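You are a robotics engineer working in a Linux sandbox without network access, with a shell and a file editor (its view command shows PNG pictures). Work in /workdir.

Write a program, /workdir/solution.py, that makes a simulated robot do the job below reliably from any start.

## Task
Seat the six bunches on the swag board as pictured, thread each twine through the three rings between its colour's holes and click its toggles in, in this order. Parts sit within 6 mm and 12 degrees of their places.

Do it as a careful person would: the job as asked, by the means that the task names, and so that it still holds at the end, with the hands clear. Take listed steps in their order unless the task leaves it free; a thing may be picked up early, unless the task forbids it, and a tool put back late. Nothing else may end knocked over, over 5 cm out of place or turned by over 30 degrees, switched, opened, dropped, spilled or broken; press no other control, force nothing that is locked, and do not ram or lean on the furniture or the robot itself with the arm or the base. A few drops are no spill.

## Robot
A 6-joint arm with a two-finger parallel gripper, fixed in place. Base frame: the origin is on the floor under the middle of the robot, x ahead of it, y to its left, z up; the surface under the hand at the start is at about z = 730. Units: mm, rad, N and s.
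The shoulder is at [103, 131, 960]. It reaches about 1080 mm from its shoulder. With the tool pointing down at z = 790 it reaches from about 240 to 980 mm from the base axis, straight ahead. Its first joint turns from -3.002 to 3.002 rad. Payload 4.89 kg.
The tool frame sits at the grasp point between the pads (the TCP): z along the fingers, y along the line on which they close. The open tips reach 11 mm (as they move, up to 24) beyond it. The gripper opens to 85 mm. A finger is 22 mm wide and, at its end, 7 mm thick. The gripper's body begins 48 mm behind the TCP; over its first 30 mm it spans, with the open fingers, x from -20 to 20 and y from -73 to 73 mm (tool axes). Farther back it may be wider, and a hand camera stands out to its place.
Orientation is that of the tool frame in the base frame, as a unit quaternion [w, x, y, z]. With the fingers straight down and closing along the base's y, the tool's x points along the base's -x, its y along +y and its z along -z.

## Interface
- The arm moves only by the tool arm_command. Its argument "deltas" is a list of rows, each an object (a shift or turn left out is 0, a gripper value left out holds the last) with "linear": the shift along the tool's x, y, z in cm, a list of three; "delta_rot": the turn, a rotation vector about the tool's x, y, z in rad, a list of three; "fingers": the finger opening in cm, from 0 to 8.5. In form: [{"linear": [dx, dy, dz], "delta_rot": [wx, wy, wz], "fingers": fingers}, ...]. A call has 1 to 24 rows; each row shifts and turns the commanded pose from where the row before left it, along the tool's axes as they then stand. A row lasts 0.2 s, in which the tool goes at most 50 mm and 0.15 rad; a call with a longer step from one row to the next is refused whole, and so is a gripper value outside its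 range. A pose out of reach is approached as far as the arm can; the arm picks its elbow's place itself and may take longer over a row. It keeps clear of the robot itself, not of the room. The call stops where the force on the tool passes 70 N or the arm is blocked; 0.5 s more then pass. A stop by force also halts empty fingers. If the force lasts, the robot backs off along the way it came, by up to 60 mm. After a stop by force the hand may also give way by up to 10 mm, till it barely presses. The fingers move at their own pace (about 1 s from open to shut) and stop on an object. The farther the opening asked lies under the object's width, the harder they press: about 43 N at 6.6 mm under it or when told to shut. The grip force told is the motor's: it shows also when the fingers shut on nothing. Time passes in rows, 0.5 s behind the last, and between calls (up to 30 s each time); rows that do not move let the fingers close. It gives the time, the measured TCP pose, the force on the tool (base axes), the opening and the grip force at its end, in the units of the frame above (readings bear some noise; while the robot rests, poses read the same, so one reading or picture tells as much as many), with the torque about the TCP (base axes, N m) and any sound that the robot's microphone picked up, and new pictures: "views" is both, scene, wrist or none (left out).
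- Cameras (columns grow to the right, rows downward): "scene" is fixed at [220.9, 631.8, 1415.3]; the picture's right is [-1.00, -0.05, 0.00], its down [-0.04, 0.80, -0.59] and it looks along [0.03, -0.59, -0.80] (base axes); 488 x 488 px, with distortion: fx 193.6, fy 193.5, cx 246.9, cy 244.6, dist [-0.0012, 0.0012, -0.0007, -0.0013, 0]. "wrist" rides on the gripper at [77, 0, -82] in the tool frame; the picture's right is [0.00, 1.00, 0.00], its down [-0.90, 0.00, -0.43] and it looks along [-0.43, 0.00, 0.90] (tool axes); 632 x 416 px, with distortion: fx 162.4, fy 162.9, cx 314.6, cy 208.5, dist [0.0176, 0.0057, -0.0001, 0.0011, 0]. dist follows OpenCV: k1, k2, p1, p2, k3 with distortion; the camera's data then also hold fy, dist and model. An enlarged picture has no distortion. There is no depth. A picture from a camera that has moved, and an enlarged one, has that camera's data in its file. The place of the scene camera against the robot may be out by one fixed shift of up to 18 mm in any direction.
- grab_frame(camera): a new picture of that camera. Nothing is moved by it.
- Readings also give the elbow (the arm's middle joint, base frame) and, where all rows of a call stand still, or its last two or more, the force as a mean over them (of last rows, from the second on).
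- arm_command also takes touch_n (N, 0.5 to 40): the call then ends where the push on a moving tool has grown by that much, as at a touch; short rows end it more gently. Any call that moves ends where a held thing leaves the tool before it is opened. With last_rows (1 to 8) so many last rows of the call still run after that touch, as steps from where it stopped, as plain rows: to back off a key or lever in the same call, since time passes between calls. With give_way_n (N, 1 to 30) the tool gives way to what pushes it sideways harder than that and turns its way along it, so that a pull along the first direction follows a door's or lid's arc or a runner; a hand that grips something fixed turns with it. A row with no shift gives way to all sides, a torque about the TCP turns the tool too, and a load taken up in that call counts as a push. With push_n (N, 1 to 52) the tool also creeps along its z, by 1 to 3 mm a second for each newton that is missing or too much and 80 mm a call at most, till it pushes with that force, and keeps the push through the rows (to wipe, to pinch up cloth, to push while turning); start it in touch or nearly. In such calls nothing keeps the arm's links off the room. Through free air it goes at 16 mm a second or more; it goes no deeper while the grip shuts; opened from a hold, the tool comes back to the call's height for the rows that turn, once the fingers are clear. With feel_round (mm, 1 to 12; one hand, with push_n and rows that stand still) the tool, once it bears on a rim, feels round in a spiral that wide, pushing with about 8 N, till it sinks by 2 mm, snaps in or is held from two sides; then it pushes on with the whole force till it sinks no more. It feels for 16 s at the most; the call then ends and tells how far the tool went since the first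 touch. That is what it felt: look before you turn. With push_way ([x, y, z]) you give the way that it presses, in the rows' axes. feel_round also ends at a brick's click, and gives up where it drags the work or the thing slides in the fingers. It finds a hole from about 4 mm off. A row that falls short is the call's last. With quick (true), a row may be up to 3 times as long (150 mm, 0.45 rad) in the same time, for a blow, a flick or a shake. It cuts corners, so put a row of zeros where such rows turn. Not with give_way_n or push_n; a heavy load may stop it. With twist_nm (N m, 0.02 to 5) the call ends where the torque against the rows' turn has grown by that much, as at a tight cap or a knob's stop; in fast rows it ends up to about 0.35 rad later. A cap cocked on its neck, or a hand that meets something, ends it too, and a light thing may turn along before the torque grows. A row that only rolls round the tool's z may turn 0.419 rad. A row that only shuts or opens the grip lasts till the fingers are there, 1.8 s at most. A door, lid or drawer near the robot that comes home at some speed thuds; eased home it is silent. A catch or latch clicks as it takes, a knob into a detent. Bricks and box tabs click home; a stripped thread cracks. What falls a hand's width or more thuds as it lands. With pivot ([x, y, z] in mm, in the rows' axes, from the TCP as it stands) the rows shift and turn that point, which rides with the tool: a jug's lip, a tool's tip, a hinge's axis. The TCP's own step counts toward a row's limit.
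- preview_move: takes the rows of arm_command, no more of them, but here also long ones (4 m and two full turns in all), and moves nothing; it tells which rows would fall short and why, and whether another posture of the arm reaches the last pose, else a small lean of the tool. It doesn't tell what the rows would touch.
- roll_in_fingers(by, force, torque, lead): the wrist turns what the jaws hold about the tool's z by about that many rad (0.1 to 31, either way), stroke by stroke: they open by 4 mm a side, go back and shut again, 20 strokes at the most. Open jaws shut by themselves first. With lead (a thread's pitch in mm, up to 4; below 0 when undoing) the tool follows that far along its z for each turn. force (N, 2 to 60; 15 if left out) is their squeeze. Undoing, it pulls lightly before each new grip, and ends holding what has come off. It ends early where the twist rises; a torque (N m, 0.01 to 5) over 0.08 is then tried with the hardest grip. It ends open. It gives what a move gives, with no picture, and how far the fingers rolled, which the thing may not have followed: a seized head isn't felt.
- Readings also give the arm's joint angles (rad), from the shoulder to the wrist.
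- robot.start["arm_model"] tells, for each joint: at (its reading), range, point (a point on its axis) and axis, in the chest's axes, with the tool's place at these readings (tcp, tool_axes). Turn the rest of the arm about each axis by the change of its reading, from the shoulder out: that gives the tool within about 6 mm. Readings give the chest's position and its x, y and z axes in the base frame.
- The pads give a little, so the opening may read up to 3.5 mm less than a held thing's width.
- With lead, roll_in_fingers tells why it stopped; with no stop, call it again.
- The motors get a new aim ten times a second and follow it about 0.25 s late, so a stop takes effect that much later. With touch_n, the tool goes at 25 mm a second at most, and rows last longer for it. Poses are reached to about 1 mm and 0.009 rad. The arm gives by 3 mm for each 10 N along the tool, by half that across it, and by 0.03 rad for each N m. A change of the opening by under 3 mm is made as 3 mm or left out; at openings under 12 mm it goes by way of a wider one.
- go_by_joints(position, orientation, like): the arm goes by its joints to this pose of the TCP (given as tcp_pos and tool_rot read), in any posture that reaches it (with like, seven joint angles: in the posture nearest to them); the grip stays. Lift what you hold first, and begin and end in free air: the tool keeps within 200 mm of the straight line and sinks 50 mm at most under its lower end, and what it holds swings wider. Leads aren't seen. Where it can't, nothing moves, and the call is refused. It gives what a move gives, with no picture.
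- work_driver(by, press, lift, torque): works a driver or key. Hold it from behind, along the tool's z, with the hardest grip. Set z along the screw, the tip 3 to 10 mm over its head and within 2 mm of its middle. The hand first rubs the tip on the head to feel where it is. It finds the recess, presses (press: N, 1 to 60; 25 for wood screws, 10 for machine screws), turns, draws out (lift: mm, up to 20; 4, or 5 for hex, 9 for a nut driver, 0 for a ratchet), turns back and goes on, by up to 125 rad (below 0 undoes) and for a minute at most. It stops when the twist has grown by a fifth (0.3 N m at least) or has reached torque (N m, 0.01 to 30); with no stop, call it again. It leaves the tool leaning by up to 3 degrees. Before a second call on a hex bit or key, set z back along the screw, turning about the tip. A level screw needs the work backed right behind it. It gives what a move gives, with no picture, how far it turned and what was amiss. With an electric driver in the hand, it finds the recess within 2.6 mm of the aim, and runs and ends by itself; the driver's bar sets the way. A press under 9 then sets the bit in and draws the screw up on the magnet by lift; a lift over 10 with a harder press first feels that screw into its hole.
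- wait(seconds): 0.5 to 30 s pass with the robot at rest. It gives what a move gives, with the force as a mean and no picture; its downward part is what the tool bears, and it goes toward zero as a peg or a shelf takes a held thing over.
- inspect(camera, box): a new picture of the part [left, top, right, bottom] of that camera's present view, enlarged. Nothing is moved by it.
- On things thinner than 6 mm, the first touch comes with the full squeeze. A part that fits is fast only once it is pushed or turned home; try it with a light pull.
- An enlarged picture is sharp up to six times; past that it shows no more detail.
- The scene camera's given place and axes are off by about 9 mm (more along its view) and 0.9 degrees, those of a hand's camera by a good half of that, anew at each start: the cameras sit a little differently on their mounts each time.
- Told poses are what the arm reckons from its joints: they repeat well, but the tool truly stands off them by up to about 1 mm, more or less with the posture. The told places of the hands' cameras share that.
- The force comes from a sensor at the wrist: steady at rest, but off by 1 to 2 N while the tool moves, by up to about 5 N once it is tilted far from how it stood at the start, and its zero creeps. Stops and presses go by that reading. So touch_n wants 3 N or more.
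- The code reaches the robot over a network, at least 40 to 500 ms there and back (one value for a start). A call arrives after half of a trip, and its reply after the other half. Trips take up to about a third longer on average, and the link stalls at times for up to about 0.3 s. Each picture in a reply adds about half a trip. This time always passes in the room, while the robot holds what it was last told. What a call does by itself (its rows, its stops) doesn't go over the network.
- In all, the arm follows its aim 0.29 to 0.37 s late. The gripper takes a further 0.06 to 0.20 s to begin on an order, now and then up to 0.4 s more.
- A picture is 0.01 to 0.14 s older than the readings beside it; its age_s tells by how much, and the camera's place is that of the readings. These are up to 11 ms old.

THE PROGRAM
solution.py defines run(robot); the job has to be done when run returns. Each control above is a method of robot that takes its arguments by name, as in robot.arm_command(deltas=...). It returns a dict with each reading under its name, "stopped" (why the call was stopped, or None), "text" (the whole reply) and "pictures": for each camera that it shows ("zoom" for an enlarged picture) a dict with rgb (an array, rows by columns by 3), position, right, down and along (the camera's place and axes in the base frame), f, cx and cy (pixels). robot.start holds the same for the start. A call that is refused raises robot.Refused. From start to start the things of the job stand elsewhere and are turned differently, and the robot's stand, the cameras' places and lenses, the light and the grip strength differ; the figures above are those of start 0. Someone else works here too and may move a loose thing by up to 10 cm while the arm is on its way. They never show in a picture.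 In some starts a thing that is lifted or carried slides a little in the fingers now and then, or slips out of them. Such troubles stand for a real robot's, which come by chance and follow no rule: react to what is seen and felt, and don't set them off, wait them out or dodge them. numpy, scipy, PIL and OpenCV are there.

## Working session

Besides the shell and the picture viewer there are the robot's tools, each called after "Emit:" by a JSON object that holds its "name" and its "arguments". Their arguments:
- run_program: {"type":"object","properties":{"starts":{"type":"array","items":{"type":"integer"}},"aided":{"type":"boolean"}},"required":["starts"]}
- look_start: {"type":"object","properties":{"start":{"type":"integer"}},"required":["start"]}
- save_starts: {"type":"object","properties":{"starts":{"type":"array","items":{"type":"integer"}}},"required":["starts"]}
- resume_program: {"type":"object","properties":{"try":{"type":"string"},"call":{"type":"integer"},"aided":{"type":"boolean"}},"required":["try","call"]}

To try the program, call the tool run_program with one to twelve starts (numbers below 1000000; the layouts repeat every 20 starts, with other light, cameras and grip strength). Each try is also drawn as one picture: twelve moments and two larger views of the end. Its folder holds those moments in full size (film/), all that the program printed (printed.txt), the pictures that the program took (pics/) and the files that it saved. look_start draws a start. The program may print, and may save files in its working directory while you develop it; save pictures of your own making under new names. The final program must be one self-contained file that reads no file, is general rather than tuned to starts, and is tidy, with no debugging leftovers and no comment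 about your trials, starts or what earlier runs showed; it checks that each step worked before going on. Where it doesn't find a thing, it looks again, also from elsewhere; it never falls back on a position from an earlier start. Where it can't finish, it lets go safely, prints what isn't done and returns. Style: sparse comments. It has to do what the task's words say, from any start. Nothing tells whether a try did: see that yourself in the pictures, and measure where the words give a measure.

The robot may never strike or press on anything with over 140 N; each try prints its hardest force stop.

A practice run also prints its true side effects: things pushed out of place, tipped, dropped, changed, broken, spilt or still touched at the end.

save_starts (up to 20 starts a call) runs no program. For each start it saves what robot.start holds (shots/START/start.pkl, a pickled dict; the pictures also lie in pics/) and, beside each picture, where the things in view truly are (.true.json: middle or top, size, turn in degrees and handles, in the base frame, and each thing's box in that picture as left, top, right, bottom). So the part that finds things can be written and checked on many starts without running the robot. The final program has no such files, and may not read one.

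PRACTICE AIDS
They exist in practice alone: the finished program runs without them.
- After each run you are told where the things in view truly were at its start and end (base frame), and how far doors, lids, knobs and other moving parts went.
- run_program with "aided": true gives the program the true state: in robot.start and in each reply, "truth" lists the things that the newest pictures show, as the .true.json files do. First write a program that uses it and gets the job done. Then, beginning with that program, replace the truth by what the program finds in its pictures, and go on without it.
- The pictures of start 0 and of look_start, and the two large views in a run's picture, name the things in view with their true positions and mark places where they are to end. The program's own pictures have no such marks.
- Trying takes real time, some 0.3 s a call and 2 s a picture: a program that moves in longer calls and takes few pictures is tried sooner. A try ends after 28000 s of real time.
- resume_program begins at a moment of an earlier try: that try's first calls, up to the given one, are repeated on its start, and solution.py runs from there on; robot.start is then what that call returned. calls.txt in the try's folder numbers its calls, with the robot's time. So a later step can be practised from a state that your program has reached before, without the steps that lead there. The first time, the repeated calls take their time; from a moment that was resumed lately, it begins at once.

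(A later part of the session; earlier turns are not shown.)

```bash
cd /workdir && cat src/a_core.py src/e_arm.py src/f_room.py
```

```text
"""Seat six bunches on the swag board, thread both twines and click their toggles in.

Work is done in the board's frame, in mm: u along the board toward the blue end,
v toward the rail with the holes, z up from the board's face.
"""
from functools import cached_property

import cv2
import numpy as np
from scipy import ndimage
from scipy.optimize import least_squares
from scipy.spatial.transform import Rotation

BOARD_HALF = (410.0, 180.0)
BOARD_THICKNESS = 11.0
TABLE_HEIGHT = 730.0
RAIL_TOP = 16.0
RAIL_EDGE = 141.4
# Boxes as (u0, u1, v0, v1, top): the rail with the holes, the rail with the notches.
RAILS = ((-380.0, 380.0, RAIL_EDGE, 174.0, RAIL_TOP), (-320.0, 320.0, 90.0, 100.0, 13.0))
HOLE_V = 158.0
HOLES = (("red", -345.0), ("red", -28.0), ("blue", 28.0), ("blue", 345.0))
DISC_RADIUS = 12.4
SLOTS = (-275.0, -185.0, -95.0, 95.0, 185.0, 275.0)
SEAT_V = 128.0
RING_RADIUS, RING_TUBE, RING_HEIGHT = 15.5, 2.6, 18.2

TIP = 24.0
FINGER_HALF_WIDTH, FINGER_THICKNESS = 11.0, 7.0
CAMERA_IN_TOOL = np.array([77.0, 0.0, -82.0])
UP = np.array([0.0, 0.0, 1.0])


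class Failed(Exception):
    pass


def vec(*values):
    return np.array(values, float)


def unit(v):
    return v / np.linalg.norm(v)


def turn(rotvec):
    return cv2.Rodrigues(np.asarray(rotvec, float))[0]


def rotvec_of(matrix):
    return Rotation.from_matrix(matrix).as_rotvec()


def rot_x(angle):
    return turn((angle, 0, 0))


def rot_y(angle):
    return turn((0, angle, 0))


def rot_z(angle):
    return turn((0, 0, angle))


def wrap(angle):
    return (angle + np.pi) % (2 * np.pi) - np.pi


def heading(direction):
    return float(np.arctan2(direction[1], direction[0]))


def pointing_down(yaw, tilt=0.0, roll=0.0):
    """Tool axes with the camera's side toward yaw; a positive tilt swings the tips to that side."""
    return rot_z(yaw) @ np.diag([1.0, -1.0, -1.0]) @ rot_x(roll) @ rot_y(tilt)


class Frame:
    """A level frame within the robot's base frame."""

    def __init__(self, origin=(0, 0, 0), yaw=0.0):
        self.origin, self.yaw, self.axes = np.array(origin, float), yaw, rot_z(yaw)

    def from_base(self, points):
        return (np.asarray(points, float) - self.origin) @ self.axes

    def to_base(self, points):
        return np.asarray(points, float) @ self.axes.T + self.origin


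class View:
    """A picture with its camera's pose in a frame, corrected by the camera's mounting error."""

    def __init__(self, picture, frame, mount=np.zeros(6), hand=()):
        self.picture, self.rgb, self.hand = picture, picture["rgb"], hand
        told = np.array([picture["right"], picture["down"], picture["along"]], float).T
        left, _, right = np.linalg.svd(told)
        told = left @ right
        self.eye = frame.from_base(picture["position"] + told @ mount[:3])
        self.axes = frame.axes.T @ told @ turn(mount[3:])
        self.f = picture["f"]
        self.centre = vec(picture["cx"], picture["cy"])
        self.dist = picture.get("dist")

    def project(self, points):
        local = (np.asarray(points, float) - self.eye) @ self.axes
        flat = local[..., :2] / np.maximum(local[..., 2:], 1e-3)
        if self.dist is not None:
            r2 = np.minimum((flat ** 2).sum(-1, keepdims=True), 9.0)
            flat = flat * (1 + self.dist[0] * r2 + self.dist[1] * r2 ** 2)
        return self.centre + self.f * flat

    def rays(self, pixels):
        flat = (np.asarray(pixels, float) - self.centre) / self.f
        return np.concatenate([flat, np.ones_like(flat[..., :1])], -1) @ self.axes.T

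    def on_level(self, pixels, z):
        rays = self.rays(pixels)
        return self.eye + rays * (z - self.eye[2]) / rays[..., 2:]

    def on_plane(self, pixels, point, normal):
        rays = self.rays(pixels)
        return self.eye + rays * ((point - self.eye) @ normal) / (rays @ normal)[..., None]

    def shows(self, pixels, margin=1):
        height, width = self.rgb.shape[:2]
        x, y = pixels[..., 0], pixels[..., 1]
        return (x >= margin) & (y >= margin) & (x < width - 1 - margin) & (y < height - 1 - margin)

    def scale_at(self, point):
        """Pixels to the millimetre."""
        return self.f / max((point - self.eye) @ self.axes[:, 2], 1.0)

    @cached_property
    def logs(self):
        return np.log(cv2.GaussianBlur(self.rgb.astype(np.float32), (0, 0), 0.9) + 6)

    @cached_property
    def free(self):
        """1 where the hand does not hide the scene."""
        return 1 - self.covered_by(self.hand)

    def covered_by(self, solids):
        mask = np.zeros(self.rgb.shape[:2], np.uint8)
        for corners in solids:
            cv2.fillConvexPoly(mask, cv2.convexHull(np.int32(np.round(np.clip(self.project(corners), -9999, 9999)))), 1)
        return np.float32(mask)

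    @cached_property
    def edges(self):
        """Thin edges as (cos, sin) of twice their normal's angle, weighted by how distinct they are."""
        red, green, blue = np.moveaxis(cv2.GaussianBlur(self.logs, (0, 0), 0.8), -1, 0)
        layers = np.dstack([0.3 * red + 0.5 * green + 0.2 * blue, 2 * (red - green), 1.5 * (green - blue)])
        dx, dy = cv2.Sobel(layers, -1, 1, 0) / 8, cv2.Sobel(layers, -1, 0, 1) / 8
        xx, yy, xy = (dx * dx).sum(-1), (dy * dy).sum(-1), (dx * dy).sum(-1)
        size, angle = np.sqrt(xx + yy), 0.5 * np.arctan2(2 * xy, xx - yy)
        pixels = np.stack(np.meshgrid(np.arange(size.shape[1]), np.arange(size.shape[0])), -1)
        across = np.stack([np.cos(angle), np.sin(angle)], -1)
        crest = (size >= self.sample(size, pixels + across)) & (size >= self.sample(size, pixels - across))
        weight = crest * size ** 2 / (size ** 2 + (1.5 * np.median(size) + 0.006) ** 2)
        weight *= cv2.erode(self.free, np.ones((5, 5)))
        return np.float32(np.dstack([weight * np.cos(2 * angle), weight * np.sin(2 * angle)]))

    def sample(self, image, pixels):
        flat = np.clip(pixels.reshape(-1, 2), -9, 9999).astype(np.float32)
        padded = np.pad(flat, ((0, -len(flat) % 1024), (0, 0))).reshape(-1, 1024, 2)
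        values = cv2.remap(image, padded, None, cv2.INTER_LINEAR, borderMode=cv2.BORDER_REPLICATE)
        return values.reshape(-1, *image.shape[2:])[:len(flat)].reshape(pixels.shape[:-1] + image.shape[2:])


def box_corners(xs, ys, zs):
    return vec(*[(x, y, z) for x in xs for y in ys for z in zs])


def level_grid(low, high, cell, z):
    x, y = np.meshgrid(np.arange(low[0], high[0], cell), np.arange(low[1], high[1], cell))
    return np.stack([x, y, np.full_like(x, z, dtype=float)], -1)


# ---------------------------------------------------------------- the arm

WRIST_LENGTH, WRIST_ASIDE, WRIST_LINK = 242.0, 134.0, 100.0
TWIST_LIMIT = 3.0
FOREARM_HEIGHT = 92.0


class Pose:
    """Where the middle of the shut fingertips is, and how the tool is turned (see pointing_down)."""

    def __init__(self, tip, yaw, tilt=0.0, roll=0.0):
        self.tip, self.angles = np.array(tip, float), vec(yaw, tilt, roll)
        self.axes = pointing_down(yaw, tilt, roll)
        self.tcp = self.tip - TIP * self.axes[:, 2]

    @classmethod
    def of(cls, tip, axes):
        yaw = heading(np.cross(UP, axes[:, 1]))
        rest = pointing_down(yaw).T @ axes
        return cls(tip, yaw, np.arctan2(rest[0, 2], rest[0, 0]), np.arctan2(rest[2, 1], rest[1, 1]))

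    @classmethod
    def viewing(cls, target, distance, yaw, slant=0.0, tilt=0.0, roll=0.0):
        """The camera is that far from the target; a positive slant puts it toward the fingers in the picture."""
        axes = pointing_down(yaw, tilt, roll)
        eye = target - distance * axes @ vec(-np.sin(slant), 0, np.cos(slant))
        return cls(eye + axes @ (TIP * UP - CAMERA_IN_TOOL), yaw, tilt, roll)

    def at(self, tip):
        return Pose(tip, *self.angles)

    def shifted(self, shift):
        return self.at(self.tip + shift)

    def at_height(self, z):
        return self.at(vec(self.tip[0], self.tip[1], z))

    def to_tool(self, points):
        return (points - self.tip) @ self.axes

    def from_tool(self, points):
        return self.tip + points @ self.axes.T

    def hand(self, opening):
        """The gripper as convex solids."""
        gap, solids = opening / 2, []
        for side in (-1, 1):
            pad = box_corners((-11.3, 11.3), (gap - 0.3, gap + 7.5), (0.3, -38))
            back = np.vstack([box_corners((-9, 9), (gap + 5, gap + 13), (-10,)),
                              box_corners((-14, 14), (gap + 3, gap + 22), (-40,))])
            links = np.vstack([box_corners((-20, 20), (gap - 1, gap + 36), (-36,)),
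                               box_corners((-22, 22), (0, 75), (-85,))])
            solids += [self.from_tool(part * vec(1, side, 1)) for part in (pad, back, links)]
        return solids


class Arm:
    def __init__(self, robot):
        self.robot, self.frame, self.mount = robot, Frame(), np.zeros(6)
        self.lens = robot.start["pictures"]["wrist"]
        self.shoulder = np.array(robot.start["arm_model"]["point"][0], float)
        self.read(robot.start)
        self.aim = self.pose

    def read(self, reply):
        self.reply = reply
        w, x, y, z = reply["tool_rot"]
        axes = self.frame.axes.T @ Rotation.from_quat([x, y, z, w]).as_matrix()
        self.pose = Pose.of(self.frame.from_base(reply["tcp_pos"]) + TIP * axes[:, 2], axes)
        self.force = np.array(reply["force"]) @ self.frame.axes
        self.opening = reply["opening"]
        return reply

    def use_frame(self, frame):
        tip, (yaw, tilt, roll) = self.frame.to_base(self.aim.tip), self.aim.angles
        self.aim = Pose(frame.from_base(tip), yaw + self.frame.yaw - frame.yaw, tilt, roll)
        self.frame = frame
        self.read(self.reply)

    def wrist(self, pose):
        """The middle of the wrist, and the direction from there to the forearm's end."""
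        middle = pose.tcp - WRIST_LENGTH * pose.axes[:, 2]
        x, y, _ = middle - self.frame.from_base(self.shoulder)
        pan = np.arctan2(y, x) - np.arcsin(min(WRIST_ASIDE / np.hypot(x, y), 1))
        return middle, unit(np.cross(vec(-np.sin(pan), np.cos(pan), 0), pose.axes[:, 2]))

    def twist(self, pose):
        """How far the last joint is from the middle of its range."""
        inward = self.wrist(pose)[1] @ pose.axes
        return float(np.arctan2(inward[1], inward[0]))

    def in_range(self, pose):
        twist = self.twist(pose)
        return Pose(pose.tip, pose.angles[0] - twist + np.clip(twist, -TWIST_LIMIT, TWIST_LIMIT), *pose.angles[1:])

    def can(self, *goals):
        """Whether the arm can go through the goals with its forearm well above the work."""
        if any(middle[2] + WRIST_LINK * inward[2] < FOREARM_HEIGHT for middle, inward in map(self.wrist, goals)):
            return False
        rows = self.rows(self.route(goals, 250.0, 0.55))
        return len(rows) <= 24 and "short" not in self.robot.preview_move(deltas=rows)["text"]

    def path(self, start, goal, step, turn_step):
        change = goal.angles - start.angles
        twisted = self.twist(goal) - self.twist(start)
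        change[0] = twisted + wrap(change[0] - twisted)
        way = np.linalg.norm(goal.tip - start.tip) + TIP * np.abs(change[1:]).sum()
        way += TIP * abs(change[0]) * max(np.abs(start.angles[1:]).sum(), np.abs(goal.angles[1:]).sum())
        count = int(np.ceil(max(way / step, np.abs(change).sum() / turn_step, 1)))
        return [Pose(start.tip + (goal.tip - start.tip) * share, *(start.angles + change * share))
                for share in np.arange(1, count + 1) / count]

    def route(self, goals, step, turn_step):
        poses = [self.aim]
        for goal in goals:
            poses += self.path(poses[-1], goal, step, turn_step)
        return poses

    @staticmethod
    def rows(poses):
        return [{"linear": ((b.tcp - a.tcp) @ a.axes / 10).tolist(), "delta_rot": rotvec_of(a.axes.T @ b.axes).tolist()}
                for a, b in zip(poses, poses[1:])]

    def move(self, *goals, step=40.0, turn_step=0.14, fingers=None, **options):
        """Go through the goals; True if the tool got there without being stopped."""
        poses = self.route(goals, step, turn_step)
        rows = self.rows(poses) + ([] if options else [{}])
        if fingers is not None:
            rows[0]["fingers"] = fingers / 10
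        for first in range(0, len(rows), 24):
            reply = self.read(self.robot.arm_command(deltas=rows[first:first + 24], **options))
            aim = poses[min(first + 24, len(poses) - 1)]
            off, tilted = self.pose.tip - aim.tip, rotvec_of(self.pose.axes @ aim.axes.T)
            if reply["stopped"] or np.linalg.norm(off) > 3.5 or np.linalg.norm(tilted) > 0.04:
                pressing = not reply["stopped"] and np.linalg.norm(self.force) > 7
                self.aim = aim if pressing else self.pose
                return False
        self.aim = Pose.of(aim.tip + 0.5 * off, turn(0.3 * tilted) @ aim.axes)
        return True

    def feel_round(self, way):
        """Push that way and feel round in a spiral till the held thing sinks in."""
        self.read(self.robot.arm_command(deltas=[{}], push_n=8, feel_round=5, push_way=(way @ self.aim.axes).tolist()))
        self.aim = self.pose

    def set_fingers(self, opening):
        self.read(self.robot.arm_command(deltas=[{"fingers": opening / 10}]))
        return self.opening

    def wait(self, seconds=0.5):
        return self.read(self.robot.wait(seconds=seconds))

    def camera(self):
        """A view without a picture, for where the hand camera now stands."""
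        start = self.robot.start
        w, x, y, z = start["tool_rot"]
        change = self.frame.axes @ self.pose.axes @ Rotation.from_quat([x, y, z, w]).as_matrix().T
        moved = {name: change @ self.lens[name] for name in ("right", "down", "along")}
        moved["position"] = self.frame.to_base(self.pose.tcp) + change @ (self.lens["position"] - start["tcp_pos"])
        return View({**self.lens, **moved}, self.frame, self.mount)

    def look(self, points=None, margin=0.0):
        """The hand camera's picture, enlarged to the given points and a margin round them."""
        if points is None:
            return self.view_of(self.robot.grab_frame(camera="wrist")["pictures"]["wrist"])
        points = np.atleast_2d(points)
        pixels = self.camera().project(np.vstack([points + margin * side for side in np.vstack([np.eye(3), -np.eye(3)])]))
        size = np.array(self.lens["rgb"].shape[1::-1], float)
        low, high = np.clip(pixels.min(0), 0, size), np.clip(pixels.max(0), 0, size)
        half = size / 2 * np.clip(((high - low) / size).max(), 1 / 6, 1)
        middle = np.clip((low + high) / 2, half, size - half)
        box = [int(round(value)) for value in (*(middle - half), *(middle + half))]
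        return self.view_of(self.robot.inspect(camera="wrist", box=box)["pictures"]["zoom"])

    def view_of(self, picture):
        return View(picture, self.frame, self.mount, self.pose.hand(self.opening))


# ---------------------------------------------------------------- room for the hand

# Each finger as boxes: half width, thickness, and from where to where behind its tip.
FINGER_BOXES = vec((11, 6.6, 0, 38), (9.5, 12, 5.8, 21), (9.5, 13.4, 8.5, 21), (13.5, 19, 21, 30),
                   (14, 25, 30, 40), (19.5, 33, 40, 55), (20, 45, 55, 70))
# The gripper's body, the wrist and the camera, as (low, high) corners about the fingertips.
BODY_BOXES = vec(((-20, -68, -102), (20, 68, -70)), ((-42, -45, -300), (42, 45, -102)), ((45, -40, -130), (100, 40, -92)))


def hand_boxes(opening):
    gap = opening / 2
    finger = vec(*[((-half, gap, -far), (half, gap + thick, -near)) for half, thick, near, far in FINGER_BOXES])
    return np.vstack([finger, np.sort(finger * vec(1, -1, 1), axis=1), BODY_BOXES])


def box_distance(points, low, high):
    beyond = np.maximum(low - points, points - high)
    return np.sqrt((np.maximum(beyond, 0) ** 2).sum(-1)) + np.minimum(beyond.max(-1), 0)


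def ground_distance(points):
    """How far points are from the board's face and its rails."""
    rails = [box_distance(points, vec(u0, v0, -50), vec(u1, v1, top)) for u0, u1, v0, v1, top in RAILS]
    return np.min([points[..., 2], *rails], axis=0)


def rail_balls():
    edges = []
    for u0, u1, v0, v1, top in RAILS:
        edges += [(u, v, top, 0) for u in np.arange(u0, u1, 2.0) for v in (v0, v1)]
        edges += [(u, v, top, 0) for v in np.arange(v0, v1, 2.0) for u in (u0, u1)]
    return vec(*edges)


def balls_of(part, balls):
    return np.c_[part.at(balls[:, :3]), balls[:, 3]]


RAIL_BALLS = rail_balls()
BUNCH_BALLS = vec(*[(RING_RADIUS * np.cos(a), 0, RING_RADIUS * np.sin(a), RING_TUBE) for a in np.radians(np.arange(0, 360, 8))],
                  *[(x, 7 * np.sin(a), 7 * np.cos(a) - 8.7, 1.6) for x in (-25, -21.7, -18.5)
                    for a in np.radians(np.arange(-100, 101, 20))],
                  *[(x, 0, -8.7, 5.9) for x in range(-60, -28, 4)],
                  *[(x, y, 0, 18.5) for x, y in ((-78, 0), (-92, -17), (-92, 17), (-108, -17), (-108, 0), (-108, 17))])
TOGGLE_BALLS = vec(*[(x, 0, 0, TOGGLE_RIDGE) for x in range(-10, 20, 4)])
TOGGLE_SKIN = np.c_[prism(*[(x, TOGGLE_RIDGE) for x in np.linspace(SHOULDER, FACE, 7)], (FACE, 5.0)), np.zeros(48)]


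def clearances(poses, opening, balls):
    """For each pose, the least distance of the hand from the board, its rails and the balls (u, v, z, radius)."""
    tips, axes = np.float32([pose.tip for pose in poses]), np.float32([pose.axes for pose in poses])
    balls = np.vstack([RAIL_BALLS, balls])
    apart = np.linalg.norm(balls[:, :3] - tips.mean(0), axis=1)
    boxes = np.float32(hand_boxes(opening))
    corners = np.vstack([box_corners(*box.T) for box in boxes])
    least = ground_distance(tips[:, None] + corners @ axes.transpose(0, 2, 1)).min(1)
    spread = np.linalg.norm(tips - tips.mean(0), axis=1).max()
    for low, high in boxes:
        near = np.float32(balls[apart - balls[:, 3] < np.linalg.norm(np.maximum(-low, high)) + spread + 5])
        if len(near):
            local = (near[:, :3] - tips[:, None]) @ axes
            least = np.minimum(least, (box_distance(local, low, high) - near[:, 3]).min(1))
    return least


class Hold:
    """How a part sits between the fingers: its middle in the tool, and the tool's tilt when it is level."""

    def __init__(self, pose, part):
        self.offset = pose.to_tool(part.middle) * vec(1, 0, 1)
        axis = part.axis @ pose.axes
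        self.sign = 1 if axis[0] > 0 else -1
        self.lean = np.arctan2(self.sign * axis[2], self.sign * axis[0])

    def pose(self, middle, yaw, pitch=0.0):
        pose = Pose((0, 0, 0), yaw + np.pi * (self.sign < 0), self.lean + self.sign * pitch)
        return pose.at(middle - pose.axes @ self.offset)

    def part(self, pose):
        axis = pose.axes @ (self.sign * vec(np.cos(self.lean), 0, np.sin(self.lean)))
        yaw = pose.angles[0] + np.pi * (self.sign < 0)
        level = rot_z(yaw).T @ axis
        if abs(level[1]) > 0.05:
            return Part((*pose.from_tool(self.offset), 0, np.arcsin(axis[2]), heading(axis)))
        return Part((*pose.from_tool(self.offset), 0, np.arctan2(level[2], level[0]), yaw))


def toggle_grips(toggle, by_pin, balls):
    """Ways to take a toggle by its pin or its body, best first, each as (merit, clearance, pose, opening)."""
    first, last = (FACE, PIN_END) if by_pin else (SHOULDER, FACE)
    line = toggle.at([(x, 0, 0) for x in np.linspace(first + 0.5, last - 0.5, 20)])
    stations = FACE + FINGER_HALF_WIDTH + vec(1.5, 3, 4.5) if by_pin else vec(-14, -8, 2, 12, 18)
    poses, merits = [], []
    for roll in np.radians(np.arange(-32, 33, 8)):
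        for slant in np.radians((-36, -24, -12, 0, 12, 24, 36)):
            axes = spin(roll, toggle.pitch, toggle.yaw) @ np.diag([1.0, -1.0, -1.0]) @ rot_y(slant)
            if axes[2, 2] > -0.78:
                continue
            for station in stations:
                edge = station - FINGER_HALF_WIDTH * np.sign(station - (first + last) / 2) * (by_pin or abs(station) > 5)
                for depth in (1.0, 2.5, 4.0, 6.0):
                    pose = Pose.of(toggle.at((edge, 0, 0)) + axes @ vec(station - edge, 0, depth), axes)
                    local = pose.to_tool(line)
                    held = np.clip(np.minimum(-local[:, 2], FINGER_HALF_WIDTH - np.abs(local[:, 0])), 0, 3)
                    length = held.mean() / 3 * (last - first)
                    if length > 4:
                        poses.append(pose)
                        merits.append(0.35 * min(length, 7) + 3 * axes[2, 2] ** 2 - 3)
    opening = 12.0 if by_pin else 20.0
    room = clearances(poses, opening, np.vstack([balls, balls_of(toggle, TOGGLE_SKIN)]) if by_pin else balls)
    return sorted(((merit + min(gap, 2.5), gap, pose, opening) for merit, gap, pose in zip(merits, room, poses)),
                  key=lambda grip: -grip[0])
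```

```bash
cd /workdir && cat src/b_board.py src/c_bunch.py src/d_toggle.py src/g_locate.py
```

```text
# ---------------------------------------------------------------- finding the board

def board_guesses(views):
    """Likely frames of the board: a pale wooden oblong with the blue table all round it."""
    cell, reach = 10.0, 1300.0
    z = TABLE_HEIGHT + BOARD_THICKNESS
    grid = level_grid((-reach, -reach), (reach, reach), cell, z)
    inside, around = np.zeros((2,) + grid.shape[:2], np.float32)
    for view in views:
        pixels = view.project(grid)
        red, green, blue = np.moveaxis(view.sample(view.logs, pixels), -1, 0)
        seen = view.shows(pixels) & (np.maximum(red, blue) > np.log(55))
        wood = (red - blue > 0.2) & (red - green < 0.3)
        table = (blue - red > 0.25) & (blue - green > 0.12)
        inside += seen * (wood - 2.0 * table - 0.2 * ~wood)
        around += seen * (table - 1.0 * wood - 0.3 * ~table)
    window = level_grid((-550, -550), (551, 551), cell, 0)
    guesses = []
    for yaw in np.radians(np.arange(0, 180, 3)):
        beyond = (np.abs((window @ rot_z(yaw))[..., :2]) - BOARD_HALF).max(-1)
        score = (cv2.filter2D(inside, -1, np.float32(beyond < 0), borderType=cv2.BORDER_CONSTANT)
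                 + cv2.filter2D(around, -1, np.float32((beyond > 5) & (beyond < 75)), borderType=cv2.BORDER_CONSTANT))
        score[np.linalg.norm(grid[..., :2], axis=-1) > 950] = -np.inf
        best = np.unravel_index(score.argmax(), score.shape)
        facing = yaw if grid[best] @ rot_z(yaw)[:, 1] < 0 else yaw + np.pi
        guesses.append((score[best], Frame(grid[best], wrap(facing))))
    distinct = []
    for _, frame in sorted(guesses, key=lambda guess: -guess[0]):
        if all(np.linalg.norm(frame.origin - other.origin) > 150 or abs(wrap(frame.yaw - other.yaw)) > 0.4
               for other in distinct):
            distinct.append(frame)
    return distinct[:3]


def dye(view, colour):
    """How strongly each pixel leans to a twine's colour; wood lies well under zero."""
    red, green, blue = np.moveaxis(view.logs, -1, 0)
    if colour == "blue":
        return blue - 0.5 * (red + green) - 0.12
    return red + 0.9 * blue - 1.9 * green - 0.36


def find_discs(view, colour):
    """The coloured discs round the holes, each as (middle, pixels on its rim)."""
    strength = dye(view, colour)
    outlines, _ = cv2.findContours(np.uint8(strength > 0), cv2.RETR_LIST, cv2.CHAIN_APPROX_NONE)
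    angles = np.linspace(0, 2 * np.pi, 48, endpoint=False)
    spokes = np.stack([np.cos(angles), np.sin(angles), 0 * angles], -1)
    radii = np.linspace(DISC_RADIUS - 3.5, DISC_RADIUS + 3.0, 40)
    discs = []
    for outline in outlines:
        pixels = outline[:, 0].astype(float)
        if len(pixels) < 16 or not view.shows(pixels).all():
            continue
        rim = view.on_level(pixels, RAIL_TOP)
        middle = (rim.min(0) + rim.max(0)) / 2
        spread = np.linalg.norm(rim - middle, axis=1)
        if abs(spread.mean() - DISC_RADIUS) > 2.5 or spread.std() > 1.3:
            continue
        profile = view.sample(strength, view.project(middle + spokes[:, None] * radii[:, None]))
        inner, outer = profile[:, :5].mean(1, keepdims=True), profile[:, -4:].mean(1, keepdims=True)
        share = np.clip((profile - outer) / np.maximum(inner - outer, 1e-3), 0, 1).mean(1)
        edge = middle + spokes * (radii[0] + share * (radii[-1] - radii[0]))[:, None]
        discs.append((middle, view.project(edge)))
    return discs


def hole_place(index):
    return vec(HOLES[index][1], HOLE_V, RAIL_TOP)


def frame_from_discs(views, frame):
    """The board's frame from three or more of its four discs, or None."""
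    found = {colour: [middle for view in views for middle, _ in find_discs(view, colour)]
             for colour in ("red", "blue")}
    best = (2, 0.0, None)
    for first, second in ((0, 2), (0, 3), (1, 3)):
        for red in found["red"]:
            for blue in found["blue"]:
                span = HOLES[second][1] - HOLES[first][1]
                misfit = abs(np.linalg.norm(blue - red) / span - 1)
                if misfit > 0.07:
                    continue
                along = (blue - red) / span
                middle = red - along * HOLES[first][1]
                count = sum(any(np.linalg.norm(middle + along * u - other) < 14 for other in found[colour])
                            for colour, u in HOLES)
                if (count, -misfit) > best[:2]:
                    yaw = heading(along)
                    origin = middle - rot_z(yaw) @ vec(0, HOLE_V, RAIL_TOP)
                    best = (count, -misfit, Frame(frame.to_base(origin), frame.yaw + yaw))
    return best[2]


def calibrate(sightings, frame):
    """The board's frame and the camera's mounting error that best explain (picture, hole, rim) sightings."""
    def unpack(x):
        return Frame(frame.origin + x[6:9], frame.yaw + x[9]), x[:6]

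    def misfits(x):
        trial, mount = unpack(x)
        rims = [np.linalg.norm(View(picture, trial, mount).on_level(rim, RAIL_TOP) - hole_place(hole), axis=1)
                for picture, hole, rim in sightings]
        return np.concatenate([np.concatenate(rims) - x[10], x[:3] / 20, x[3:6] * 5])

    fit = least_squares(misfits, np.r_[np.zeros(10), DISC_RADIUS], loss="soft_l1", f_scale=0.4,
                        x_scale=[1, 1, 1, 0.01, 0.01, 0.01, 1, 1, 1, 0.01, 1])
    return (*unpack(fit.x), float(np.median(np.abs(fit.fun))))


# ---------------------------------------------------------------- seeing the bunches

# Brightness, red over green and blue over green, as logarithms relative to the board.
LEAVES = {"teal": (-0.3, -0.62, 0.21), "white": (-0.1, -0.17, 0.2), "red": (-1.3, 0.9, 0.2),
          "green": (-0.25, -0.42, -0.26), "purple": (-0.7, 0.2, 0.85), "black": (-0.8, -0.29, 0.25)}
BACKGROUNDS = ((-0.1, 0.0, 0.0), (-0.7, 0.0, 0.0), (-0.35, 0.22, -0.1), (-0.45, -0.38, 0.5), (-0.3, -0.7, 0.85))
LEAF_OFFSET = vec(-88.0, 0.0, -6.0)


def spin(roll, pitch, yaw):
    """Axes for arrays of angles; x heads toward yaw and rises by pitch."""
    return Rotation.from_euler("xyz", np.stack([roll, -pitch, yaw], -1)).as_matrix()


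class Part:
    """A rigid thing: place is (u, v, z, roll, pitch, yaw), and its x axis leads to the ring or the pin."""

    def __init__(self, place, score=0.0):
        self.place, self.score = np.array(place, float), score
        self.middle, self.axes = self.place[:3], spin(*self.place[3:])
        self.roll, self.pitch, self.yaw = self.place[3:]
        self.axis = self.axes[:, 0]

    def at(self, points):
        return self.middle + np.asarray(points, float) @ self.axes.T

    def carried(self, before, after):
        roll, pitch, yaw = Rotation.from_matrix(after.axes @ before.axes.T @ self.axes).as_euler("xyz")
        return Part((*after.from_tool(before.to_tool(self.middle)), roll, -pitch, yaw), self.score)


def search(score, starts, spread, rounds, count=160):
    """Climb to the best of score(places) by sampling ever more closely round the best places so far."""
    random = np.random.default_rng(0)
    places = np.atleast_2d(starts)
    for shrink in np.geomspace(1, 0.12, rounds):
        drawn = places[random.integers(len(places), size=count)]
        drawn = drawn + shrink * spread * random.normal(size=drawn.shape) * (random.random(drawn.shape) < 0.6)
        pool = np.vstack([places, places.mean(0), drawn])
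        scores = score(pool)
        order = np.argsort(-scores)[:8]
        places = pool[order]
    return places[0], float(scores[order[0]])


def bunch_tubes():
    """Ring, collar and stem as tube sections (middle, direction, radius), about the ring's middle."""
    tubes = [(RING_RADIUS * vec(np.cos(a), 0, np.sin(a)), vec(-np.sin(a), 0, np.cos(a)), RING_TUBE)
             for a in np.radians(np.arange(-165, 166, 10))]
    tubes += [(vec(x, 0, -8.7), vec(1, 0, 0), 8.6) for x in np.linspace(-23.8, -19.4, 5)]
    tubes += [(vec(x, 0, -8.7), vec(1, 0, 0), 5.9) for x in np.linspace(-53, -31, 14)]
    tubes += [(vec(x, 7.4 * np.sin(a), 7.4 * np.cos(a) - 8.7), vec(0, np.cos(a), -np.sin(a)), 0.0)
              for x in (-26.4, -17.2) for a in np.radians((-50, -30, 30, 50))]
    return [np.array(column) for column in zip(*tubes)]


BUNCH_TUBES = bunch_tubes()


def bunch_outline(view, places):
    """Pixels on the outline of a bunch at each of the places, and the outline's directions."""
    middles, directions, radii = BUNCH_TUBES
    axes = spin(*places[:, 3:].T).transpose(0, 2, 1)
    middles, directions = places[:, None, :3] + middles @ axes, directions @ axes
    aside = np.cross(directions, middles - view.eye)
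    aside *= radii[:, None] / np.linalg.norm(aside, axis=-1, keepdims=True)
    runs = view.project(middles + directions) - view.project(middles)
    return view.project(np.hstack([middles + aside, middles - aside])), np.hstack([runs, runs])


def edge_match(views, near, blur):
    """A score for places of a bunch: how well its outline lies on edges, blurred by that many mm."""
    fields = []
    for view in views:
        sigma = max(blur * view.scale_at(near), 0.8)
        fields.append(cv2.GaussianBlur(view.edges, (0, 0), sigma) * sigma * 2.5)

    def score(places):
        total = 0
        for view, field in zip(views, fields):
            pixels, runs = bunch_outline(view, places)
            found = view.sample(field, pixels) * view.shows(pixels)[..., None]
            x, y = runs[..., 0], runs[..., 1]
            agree = (found[..., 0] * (y * y - x * x) - found[..., 1] * 2 * x * y) / (x * x + y * y + 1e-6)
            total = total + np.clip(agree, -0.3, 1.0).mean(1)
        return total / len(views)
    return score


def fit_bunch(views, guess, reach=4.0, level=False):
    """Refine a bunch's place; level keeps its height and lean as they are."""
    place, loose = guess.place, vec(1, 1, 0, 0, 0, 1) if level else vec(1, 1, 0.7, 2.0, 0.7, 1)
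    for blur in [blur for blur in (3.0, 1.4, 0.6) if blur < reach]:
        spread = min(reach, 2.2 * blur) * vec(1, 1, 1, 0.025, 0.025, 0.025) * loose
        place, score = search(edge_match(views, guess.middle, blur), place, spread, 7)
    return Part(place, score)


def bunch_round_leaves(view, leaves):
    """Likely places of the bunch whose leaves lie at that spot."""
    yaws, back, aside = np.meshgrid(np.radians(np.arange(-180, 180, 3)), np.arange(70, 108, 3.0),
                                    np.arange(-9, 10, 3.0), indexing="ij")
    zero = 0 * yaws
    places = np.stack([leaves[0] + back * np.cos(yaws) - aside * np.sin(yaws),
                       leaves[1] + back * np.sin(yaws) + aside * np.cos(yaws),
                       zero + RING_HEIGHT, zero, zero, yaws], -1).reshape(len(yaws), -1, 6)
    score = edge_match([view], leaves, 1.4)
    scores = np.array([score(row) for row in places])
    best = scores.max(1)
    peaks = np.nonzero(best == ndimage.maximum_filter1d(best, 7, mode="wrap"))[0]
    fits = [fit_bunch([view], Part(places[i, scores[i].argmax()]), 2.5, level=True)
            for i in peaks[np.argsort(-best[peaks])[:3]]]
    return sorted(fits, key=lambda part: -part.score)


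def tones(logs):
    return np.stack([logs[..., 1], logs[..., 0] - logs[..., 1], logs[..., 2] - logs[..., 1]], -1)


def board_tone(view):
    pixels = view.project(level_grid((-400, -175), (400, 135), 4, 0))
    seen = tones(view.sample(view.logs, pixels)[view.shows(pixels) & (view.sample(view.free, pixels) > 0.5)])
    wood = seen[(seen[:, 2] < -0.12) & (seen[:, 1] > 0) & (seen[:, 1] < 0.33)]
    return np.median(wood, 0) if len(wood) > 50 else vec(5.1, 0.15, -0.32)


def leaf_kinds(tone):
    """For each tone relative to the board: its index in LEAVES, or a higher one."""
    kinds = vec(*LEAVES.values(), *BACKGROUNDS)
    return (((tone[..., None, :] - kinds) * vec(0.22, 1, 1)) ** 2).sum(-1).argmin(-1)


def find_leaves(views, name, low=(-520, -290), high=(520, 200)):
    """Spots where leaves of that colour lie, best first, each as (share of a disc they fill, spot)."""
    cell = 2.0
    grid = level_grid(low, high, cell, RING_HEIGHT + LEAF_OFFSET[2])
    votes, seen = np.zeros((2,) + grid.shape[:2], np.float32)
    for view in views:
        pixels = view.project(grid)
        shown = view.shows(pixels) * view.sample(view.free, pixels)
        tone = tones(view.sample(view.logs, pixels)) - board_tone(view)
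        light = np.float32(tone[..., 0])
        rough = cv2.GaussianBlur(np.abs(light - cv2.medianBlur(light, 5)), (0, 0), 2)
        votes += shown * (leaf_kinds(tone) == list(LEAVES).index(name)) * np.clip(rough / 0.03 - 0.3, 0, 1)
        seen += shown
    filled = cv2.GaussianBlur(votes / np.maximum(seen, 1), (0, 0), 15 / cell)
    peaks = (filled == ndimage.maximum_filter(filled, 25)) & (filled > 0.16)
    return sorted(zip(filled[peaks], grid[peaks]), key=lambda peak: -peak[0])


# ---------------------------------------------------------------- seeing the toggles

# Along a toggle's axis: where the twine enters, where the taper ends, the face, the end of the pin.
REAR, SHOULDER, FACE, PIN_END = -16.0, -9.7, 14.6, 25.0
TOGGLE_FLAT, TOGGLE_RIDGE, PIN_RADIUS = 6.5, 7.5, 3.0


def prism(*sections):
    return vec(*[(x, radius * np.sin(a), radius * np.cos(a)) for x, radius in sections
                 for a in np.radians(np.arange(0, 360, 60))])


TOGGLE_BODY = prism((REAR, 4.0), (SHOULDER, TOGGLE_RIDGE), (FACE, TOGGLE_RIDGE))
TOGGLE_PIN = prism((FACE, 3.2), (PIN_END, 3.2))
COMPASS = vec(*[(np.cos(a), np.sin(a)) for a in np.radians(np.arange(0, 360, 12))])


def ring_solids(rings, tube):
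    solids = []
    for ring in rings:
        middles = ring.at([RING_RADIUS * vec(np.cos(a), 0, np.sin(a)) for a in np.radians(np.arange(0, 361, 20))])
        ball = tube * np.vstack([np.eye(3), -np.eye(3), box_corners(*[(-0.58, 0.58)] * 3)])
        solids += [np.vstack([a + ball, b + ball]) for a, b in zip(middles, middles[1:])]
    return solids


def twine_colour(view, colour):
    """From -1 to 1: whether each pixel has the twine's colour and is not the table."""
    _, redness, blueness = np.moveaxis(tones(view.logs) - board_tone(view), -1, 0)
    if colour == "red":
        lead = np.minimum(redness + 0.9 * blueness - 0.36, 0.6 * redness - blueness + 0.1)
    else:
        pixels = np.stack(np.meshgrid(*[np.arange(size) for size in view.rgb.shape[1::-1]]), -1)
        outside = (np.abs(view.on_level(pixels, 0)[..., :2]) > vec(*BOARD_HALF) - 2).any(-1)
        lead = np.minimum(blueness - 0.5 * redness - np.where(outside, 0.92, 0.48), 0.05 - redness)
    return np.clip(lead / 0.1, -1, 1)


def toggle_evidence(view, colour, rings):
    """Like twine_colour, but neutral on the discs and where a ring or the hand may hide a toggle."""
    evidence = twine_colour(view, colour)
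    circle = (DISC_RADIUS + 1.2) * np.c_[COMPASS, np.zeros(len(COMPASS))]
    discs = view.covered_by([hole_place(i) + circle for i, hole in enumerate(HOLES)
                             if hole[0] == colour and view.shows(view.project(hole_place(i)), -150)])
    near = [ring for ring in rings if view.shows(view.project(ring.middle), -150)]
    hidden = np.maximum(view.covered_by(ring_solids(near, RING_TUBE + 1.0)), 1 - view.free)
    return np.float32(np.where(evidence > 0, evidence * (1 - discs), evidence * (1 - hidden)))


def outline_of(view, places, corners):
    """The outline of a convex solid at each of the places, as columns and rows."""
    pixels = view.project(places[:, None, :3] + corners @ spin(*places[:, 3:].T).transpose(0, 2, 1))
    outline = np.take_along_axis(pixels, (pixels @ COMPASS.T).argmax(1)[..., None], 1)
    return outline[:, None, :, 0], outline[:, None, :, 1]


def spans(x, y, rows):
    """From which column to which each of the rows runs within an outline."""
    share = (rows[..., None] - y) / (np.roll(y, -1, -1) - y + 1e-9)
    crossings, crosses = x + share * (np.roll(x, -1, -1) - x), (share >= 0) & (share <= 1)
    return np.where(crosses, crossings, 1e4).min(-1), np.where(crosses, crossings, -1e4).max(-1)


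def silhouette_sum(view, running_sum, places, corners):
    """The sum of an image over a solid less what the pin hides, from the image's running sum along its rows."""
    x, y = outline_of(view, places, corners)
    top, height = y.min(-1), np.ptp(y, axis=-1)
    rows = top + height * (np.arange(40) + 0.5) / 40
    left, right = spans(x, y, rows)
    pin_left, pin_right = spans(*outline_of(view, places, TOGGLE_PIN), rows)
    facing = ((view.eye - places[:, :3]) * spin(*places[:, 3:].T)[..., 0]).sum(1, keepdims=True) > FACE
    pin_left = np.clip(pin_left, left, right)
    pin_right = np.where(facing & (corners is TOGGLE_BODY), np.clip(pin_right, pin_left, right), pin_left)
    ends = np.stack([left, pin_left, pin_right, right]) - 0.5
    sums = view.sample(running_sum, np.stack([ends, np.broadcast_to(rows, ends.shape)], -1))
    return (sums[1] - sums[0] + sums[3] - sums[2]).mean(1) * height[:, 0]


class ToggleMatch:
    """A score for places of a toggle: the area of its colour that it covers less that of other colours."""

    def __init__(self, views, colour, rings, near):
        self.views, self.near = views, near
        self.evidence = [toggle_evidence(view, colour, rings) for view in views]
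        for image in self.evidence:
            image[[0, -1]] = 0
        self.sums = [np.cumsum(image, 1) for image in self.evidence]
        self.coloured = [np.cumsum(np.maximum(image, 0), 1) for image in self.evidence]
        self.plain = [np.cumsum(np.minimum(image, 0), 1) for image in self.evidence]

    def area(self, images, places, corners=TOGGLE_BODY):
        return np.array([silhouette_sum(view, image, places, corners) / view.scale_at(self.near) ** 2
                         for view, image in zip(self.views, images)])

    def __call__(self, places):
        lowest = places[:, 2] + np.minimum(SHOULDER * np.sin(places[:, 4]), FACE * np.sin(places[:, 4]))
        sunk = np.maximum(6.0 * np.cos(places[:, 4]) - lowest, 0)
        return self.area(self.sums, places).mean(0) - 30 * sunk

    def quality(self, place):
        """Near 1 if every view shows the toggle's colour all over the toggle."""
        places = np.array([place])
        coloured, plain = self.area(self.coloured, places), self.area(self.plain, places)
        return float(((coloured + plain) / np.maximum(coloured - plain, 150)).min())

    def sense(self, place):
        """Above 0 if the twine leaves the toggle at its rear, below 0 if at its pin."""
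        places = np.array([place])
        twine, pin = prism((REAR - 1, 2.5), (REAR - 7, 3.5)), prism((FACE + 3, 2.5), (FACE + 9, 3.5))
        return float((self.area(self.coloured, places, twine) - self.area(self.coloured, places, pin)).mean())


def fit_toggle(match, start, reach=4.0):
    spread = vec(1, 1, 1, 0.04, 0.06, 0.06)
    place, _ = search(match, start, reach * spread, 8, 80)
    rolled = [search(match, (*place[:3], roll, *place[4:]), spread, 6, 60) for roll in (-0.35, 0, 0.35)]
    place, _ = search(match, max(rolled, key=lambda fit: fit[1])[0], 0.7 * spread * vec(1, 1, 1, 4, 1, 1), 9, 80)
    return Part(place, match.quality(place))


def toggle_spots(view, colour, rings, z=TOGGLE_FLAT):
    """Where a view shows patches of that colour which are too thick for twine, thickest first."""
    thickness = cv2.distanceTransform(np.uint8(toggle_evidence(view, colour, rings) > 0.3), cv2.DIST_L2, 5)
    rows, columns = np.nonzero(thickness > 1.5)
    spots = view.on_level(np.c_[columns, rows], z)
    radii = thickness[rows, columns] * ((spots - view.eye) @ view.axes[:, 2]) / view.f
    found = []
    while len(radii) and radii.max() > 3.0 and len(found) < 12:
        around = np.linalg.norm(spots - spots[radii.argmax()], axis=1) < 22
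        found.append(np.average(spots[around], axis=0, weights=radii[around] ** 3))
        spots, radii = spots[~around], radii[~around]
    return found


def toggle_at_spot(views, colour, rings, spot):
    """The toggle near a spot seen in the first view, whatever its height and direction."""
    match = ToggleMatch(views, colour, rings, spot)
    ray = (views[0].eye - spot) / (views[0].eye - spot)[2]
    places = vec(*[(*(spot + ray * (z - spot[2]) + along * vec(np.cos(yaw), np.sin(yaw), 0)), 0, pitch, yaw)
                   for z, pitch in ((6.5, 0), (12, -0.4), (12, 0.4), (17, -0.8), (17, 0.8), (21, 0), (31, -1.5))
                   for yaw in np.radians(np.arange(0, 360, 15)) for along in (-7, 0, 7)])
    first = fit_toggle(match, places[np.argmax(match(places))])
    second = fit_toggle(match, (*first.at((FACE + REAR, 0, 0)), -first.roll, -first.pitch, first.yaw + np.pi), 2.0)
    return max(first, second, key=lambda part: match(part.place[None])[0] + 2 * match.sense(part.place))


# ---------------------------------------------------------------- measuring the board

TO_RAIL = np.pi / 2


def locate_board(arm):
    """Find the board, then measure it and the hand camera's mounting on the four discs."""
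    views = [View(picture, Frame()) for picture in arm.robot.start["pictures"].values()]
    for attempt in range(4):
        for guess in board_guesses(views):
            arm.use_frame(guess)
            arm.move(Pose((40 * attempt, 0, 230 + 30 * attempt), TO_RAIL), fingers=30)
            ends = vec((-470, HOLE_V, RAIL_TOP), (0, HOLE_V, RAIL_TOP), (470, HOLE_V, RAIL_TOP))
            frame = frame_from_discs([arm.look(ends[:2], 60), arm.look(ends[1:], 60)], guess)
            if frame is not None:
                arm.use_frame(frame)
                if measure_board(arm):
                    return
            views.append(View(arm.look().picture, Frame()))
        views.append(View(arm.robot.grab_frame(camera="scene")["pictures"]["scene"], Frame()))
    raise Failed("the swag board was not found")


def measure_board(arm):
    middle = vec(0, HOLE_V, RAIL_TOP)
    stations = [((1, 2), Pose.viewing(middle, 250, TO_RAIL)),
                ((0,), Pose.viewing(hole_place(0), 160, TO_RAIL)),
                ((1, 2), Pose.viewing(middle, 175, 0.15, 0.2, -0.45)),
                ((1, 2), Pose.viewing(middle, 150, TO_RAIL, -0.2)),
                ((1, 2), Pose.viewing(middle, 175, np.pi - 0.15, 0.2, -0.45)),
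                ((3,), Pose.viewing(hole_place(3), 160, TO_RAIL))]
    sightings = []
    for holes, station in stations:
        arm.move(station)
        view = arm.look([hole_place(hole) for hole in holes], 28)
        for hole in holes:
            sightings += [(view.picture, hole, rim) for place, rim in find_discs(view, HOLES[hole][0])
                          if np.linalg.norm(place - hole_place(hole)) < 25]
    if len(sightings) < 8 or not {0, 3} & {hole for _, hole, _ in sightings}:
        return False
    frame, mount, misfit = calibrate(sightings, arm.frame)
    if misfit > 0.6:
        return False
    arm.mount = mount
    arm.use_frame(frame)
    return True
```

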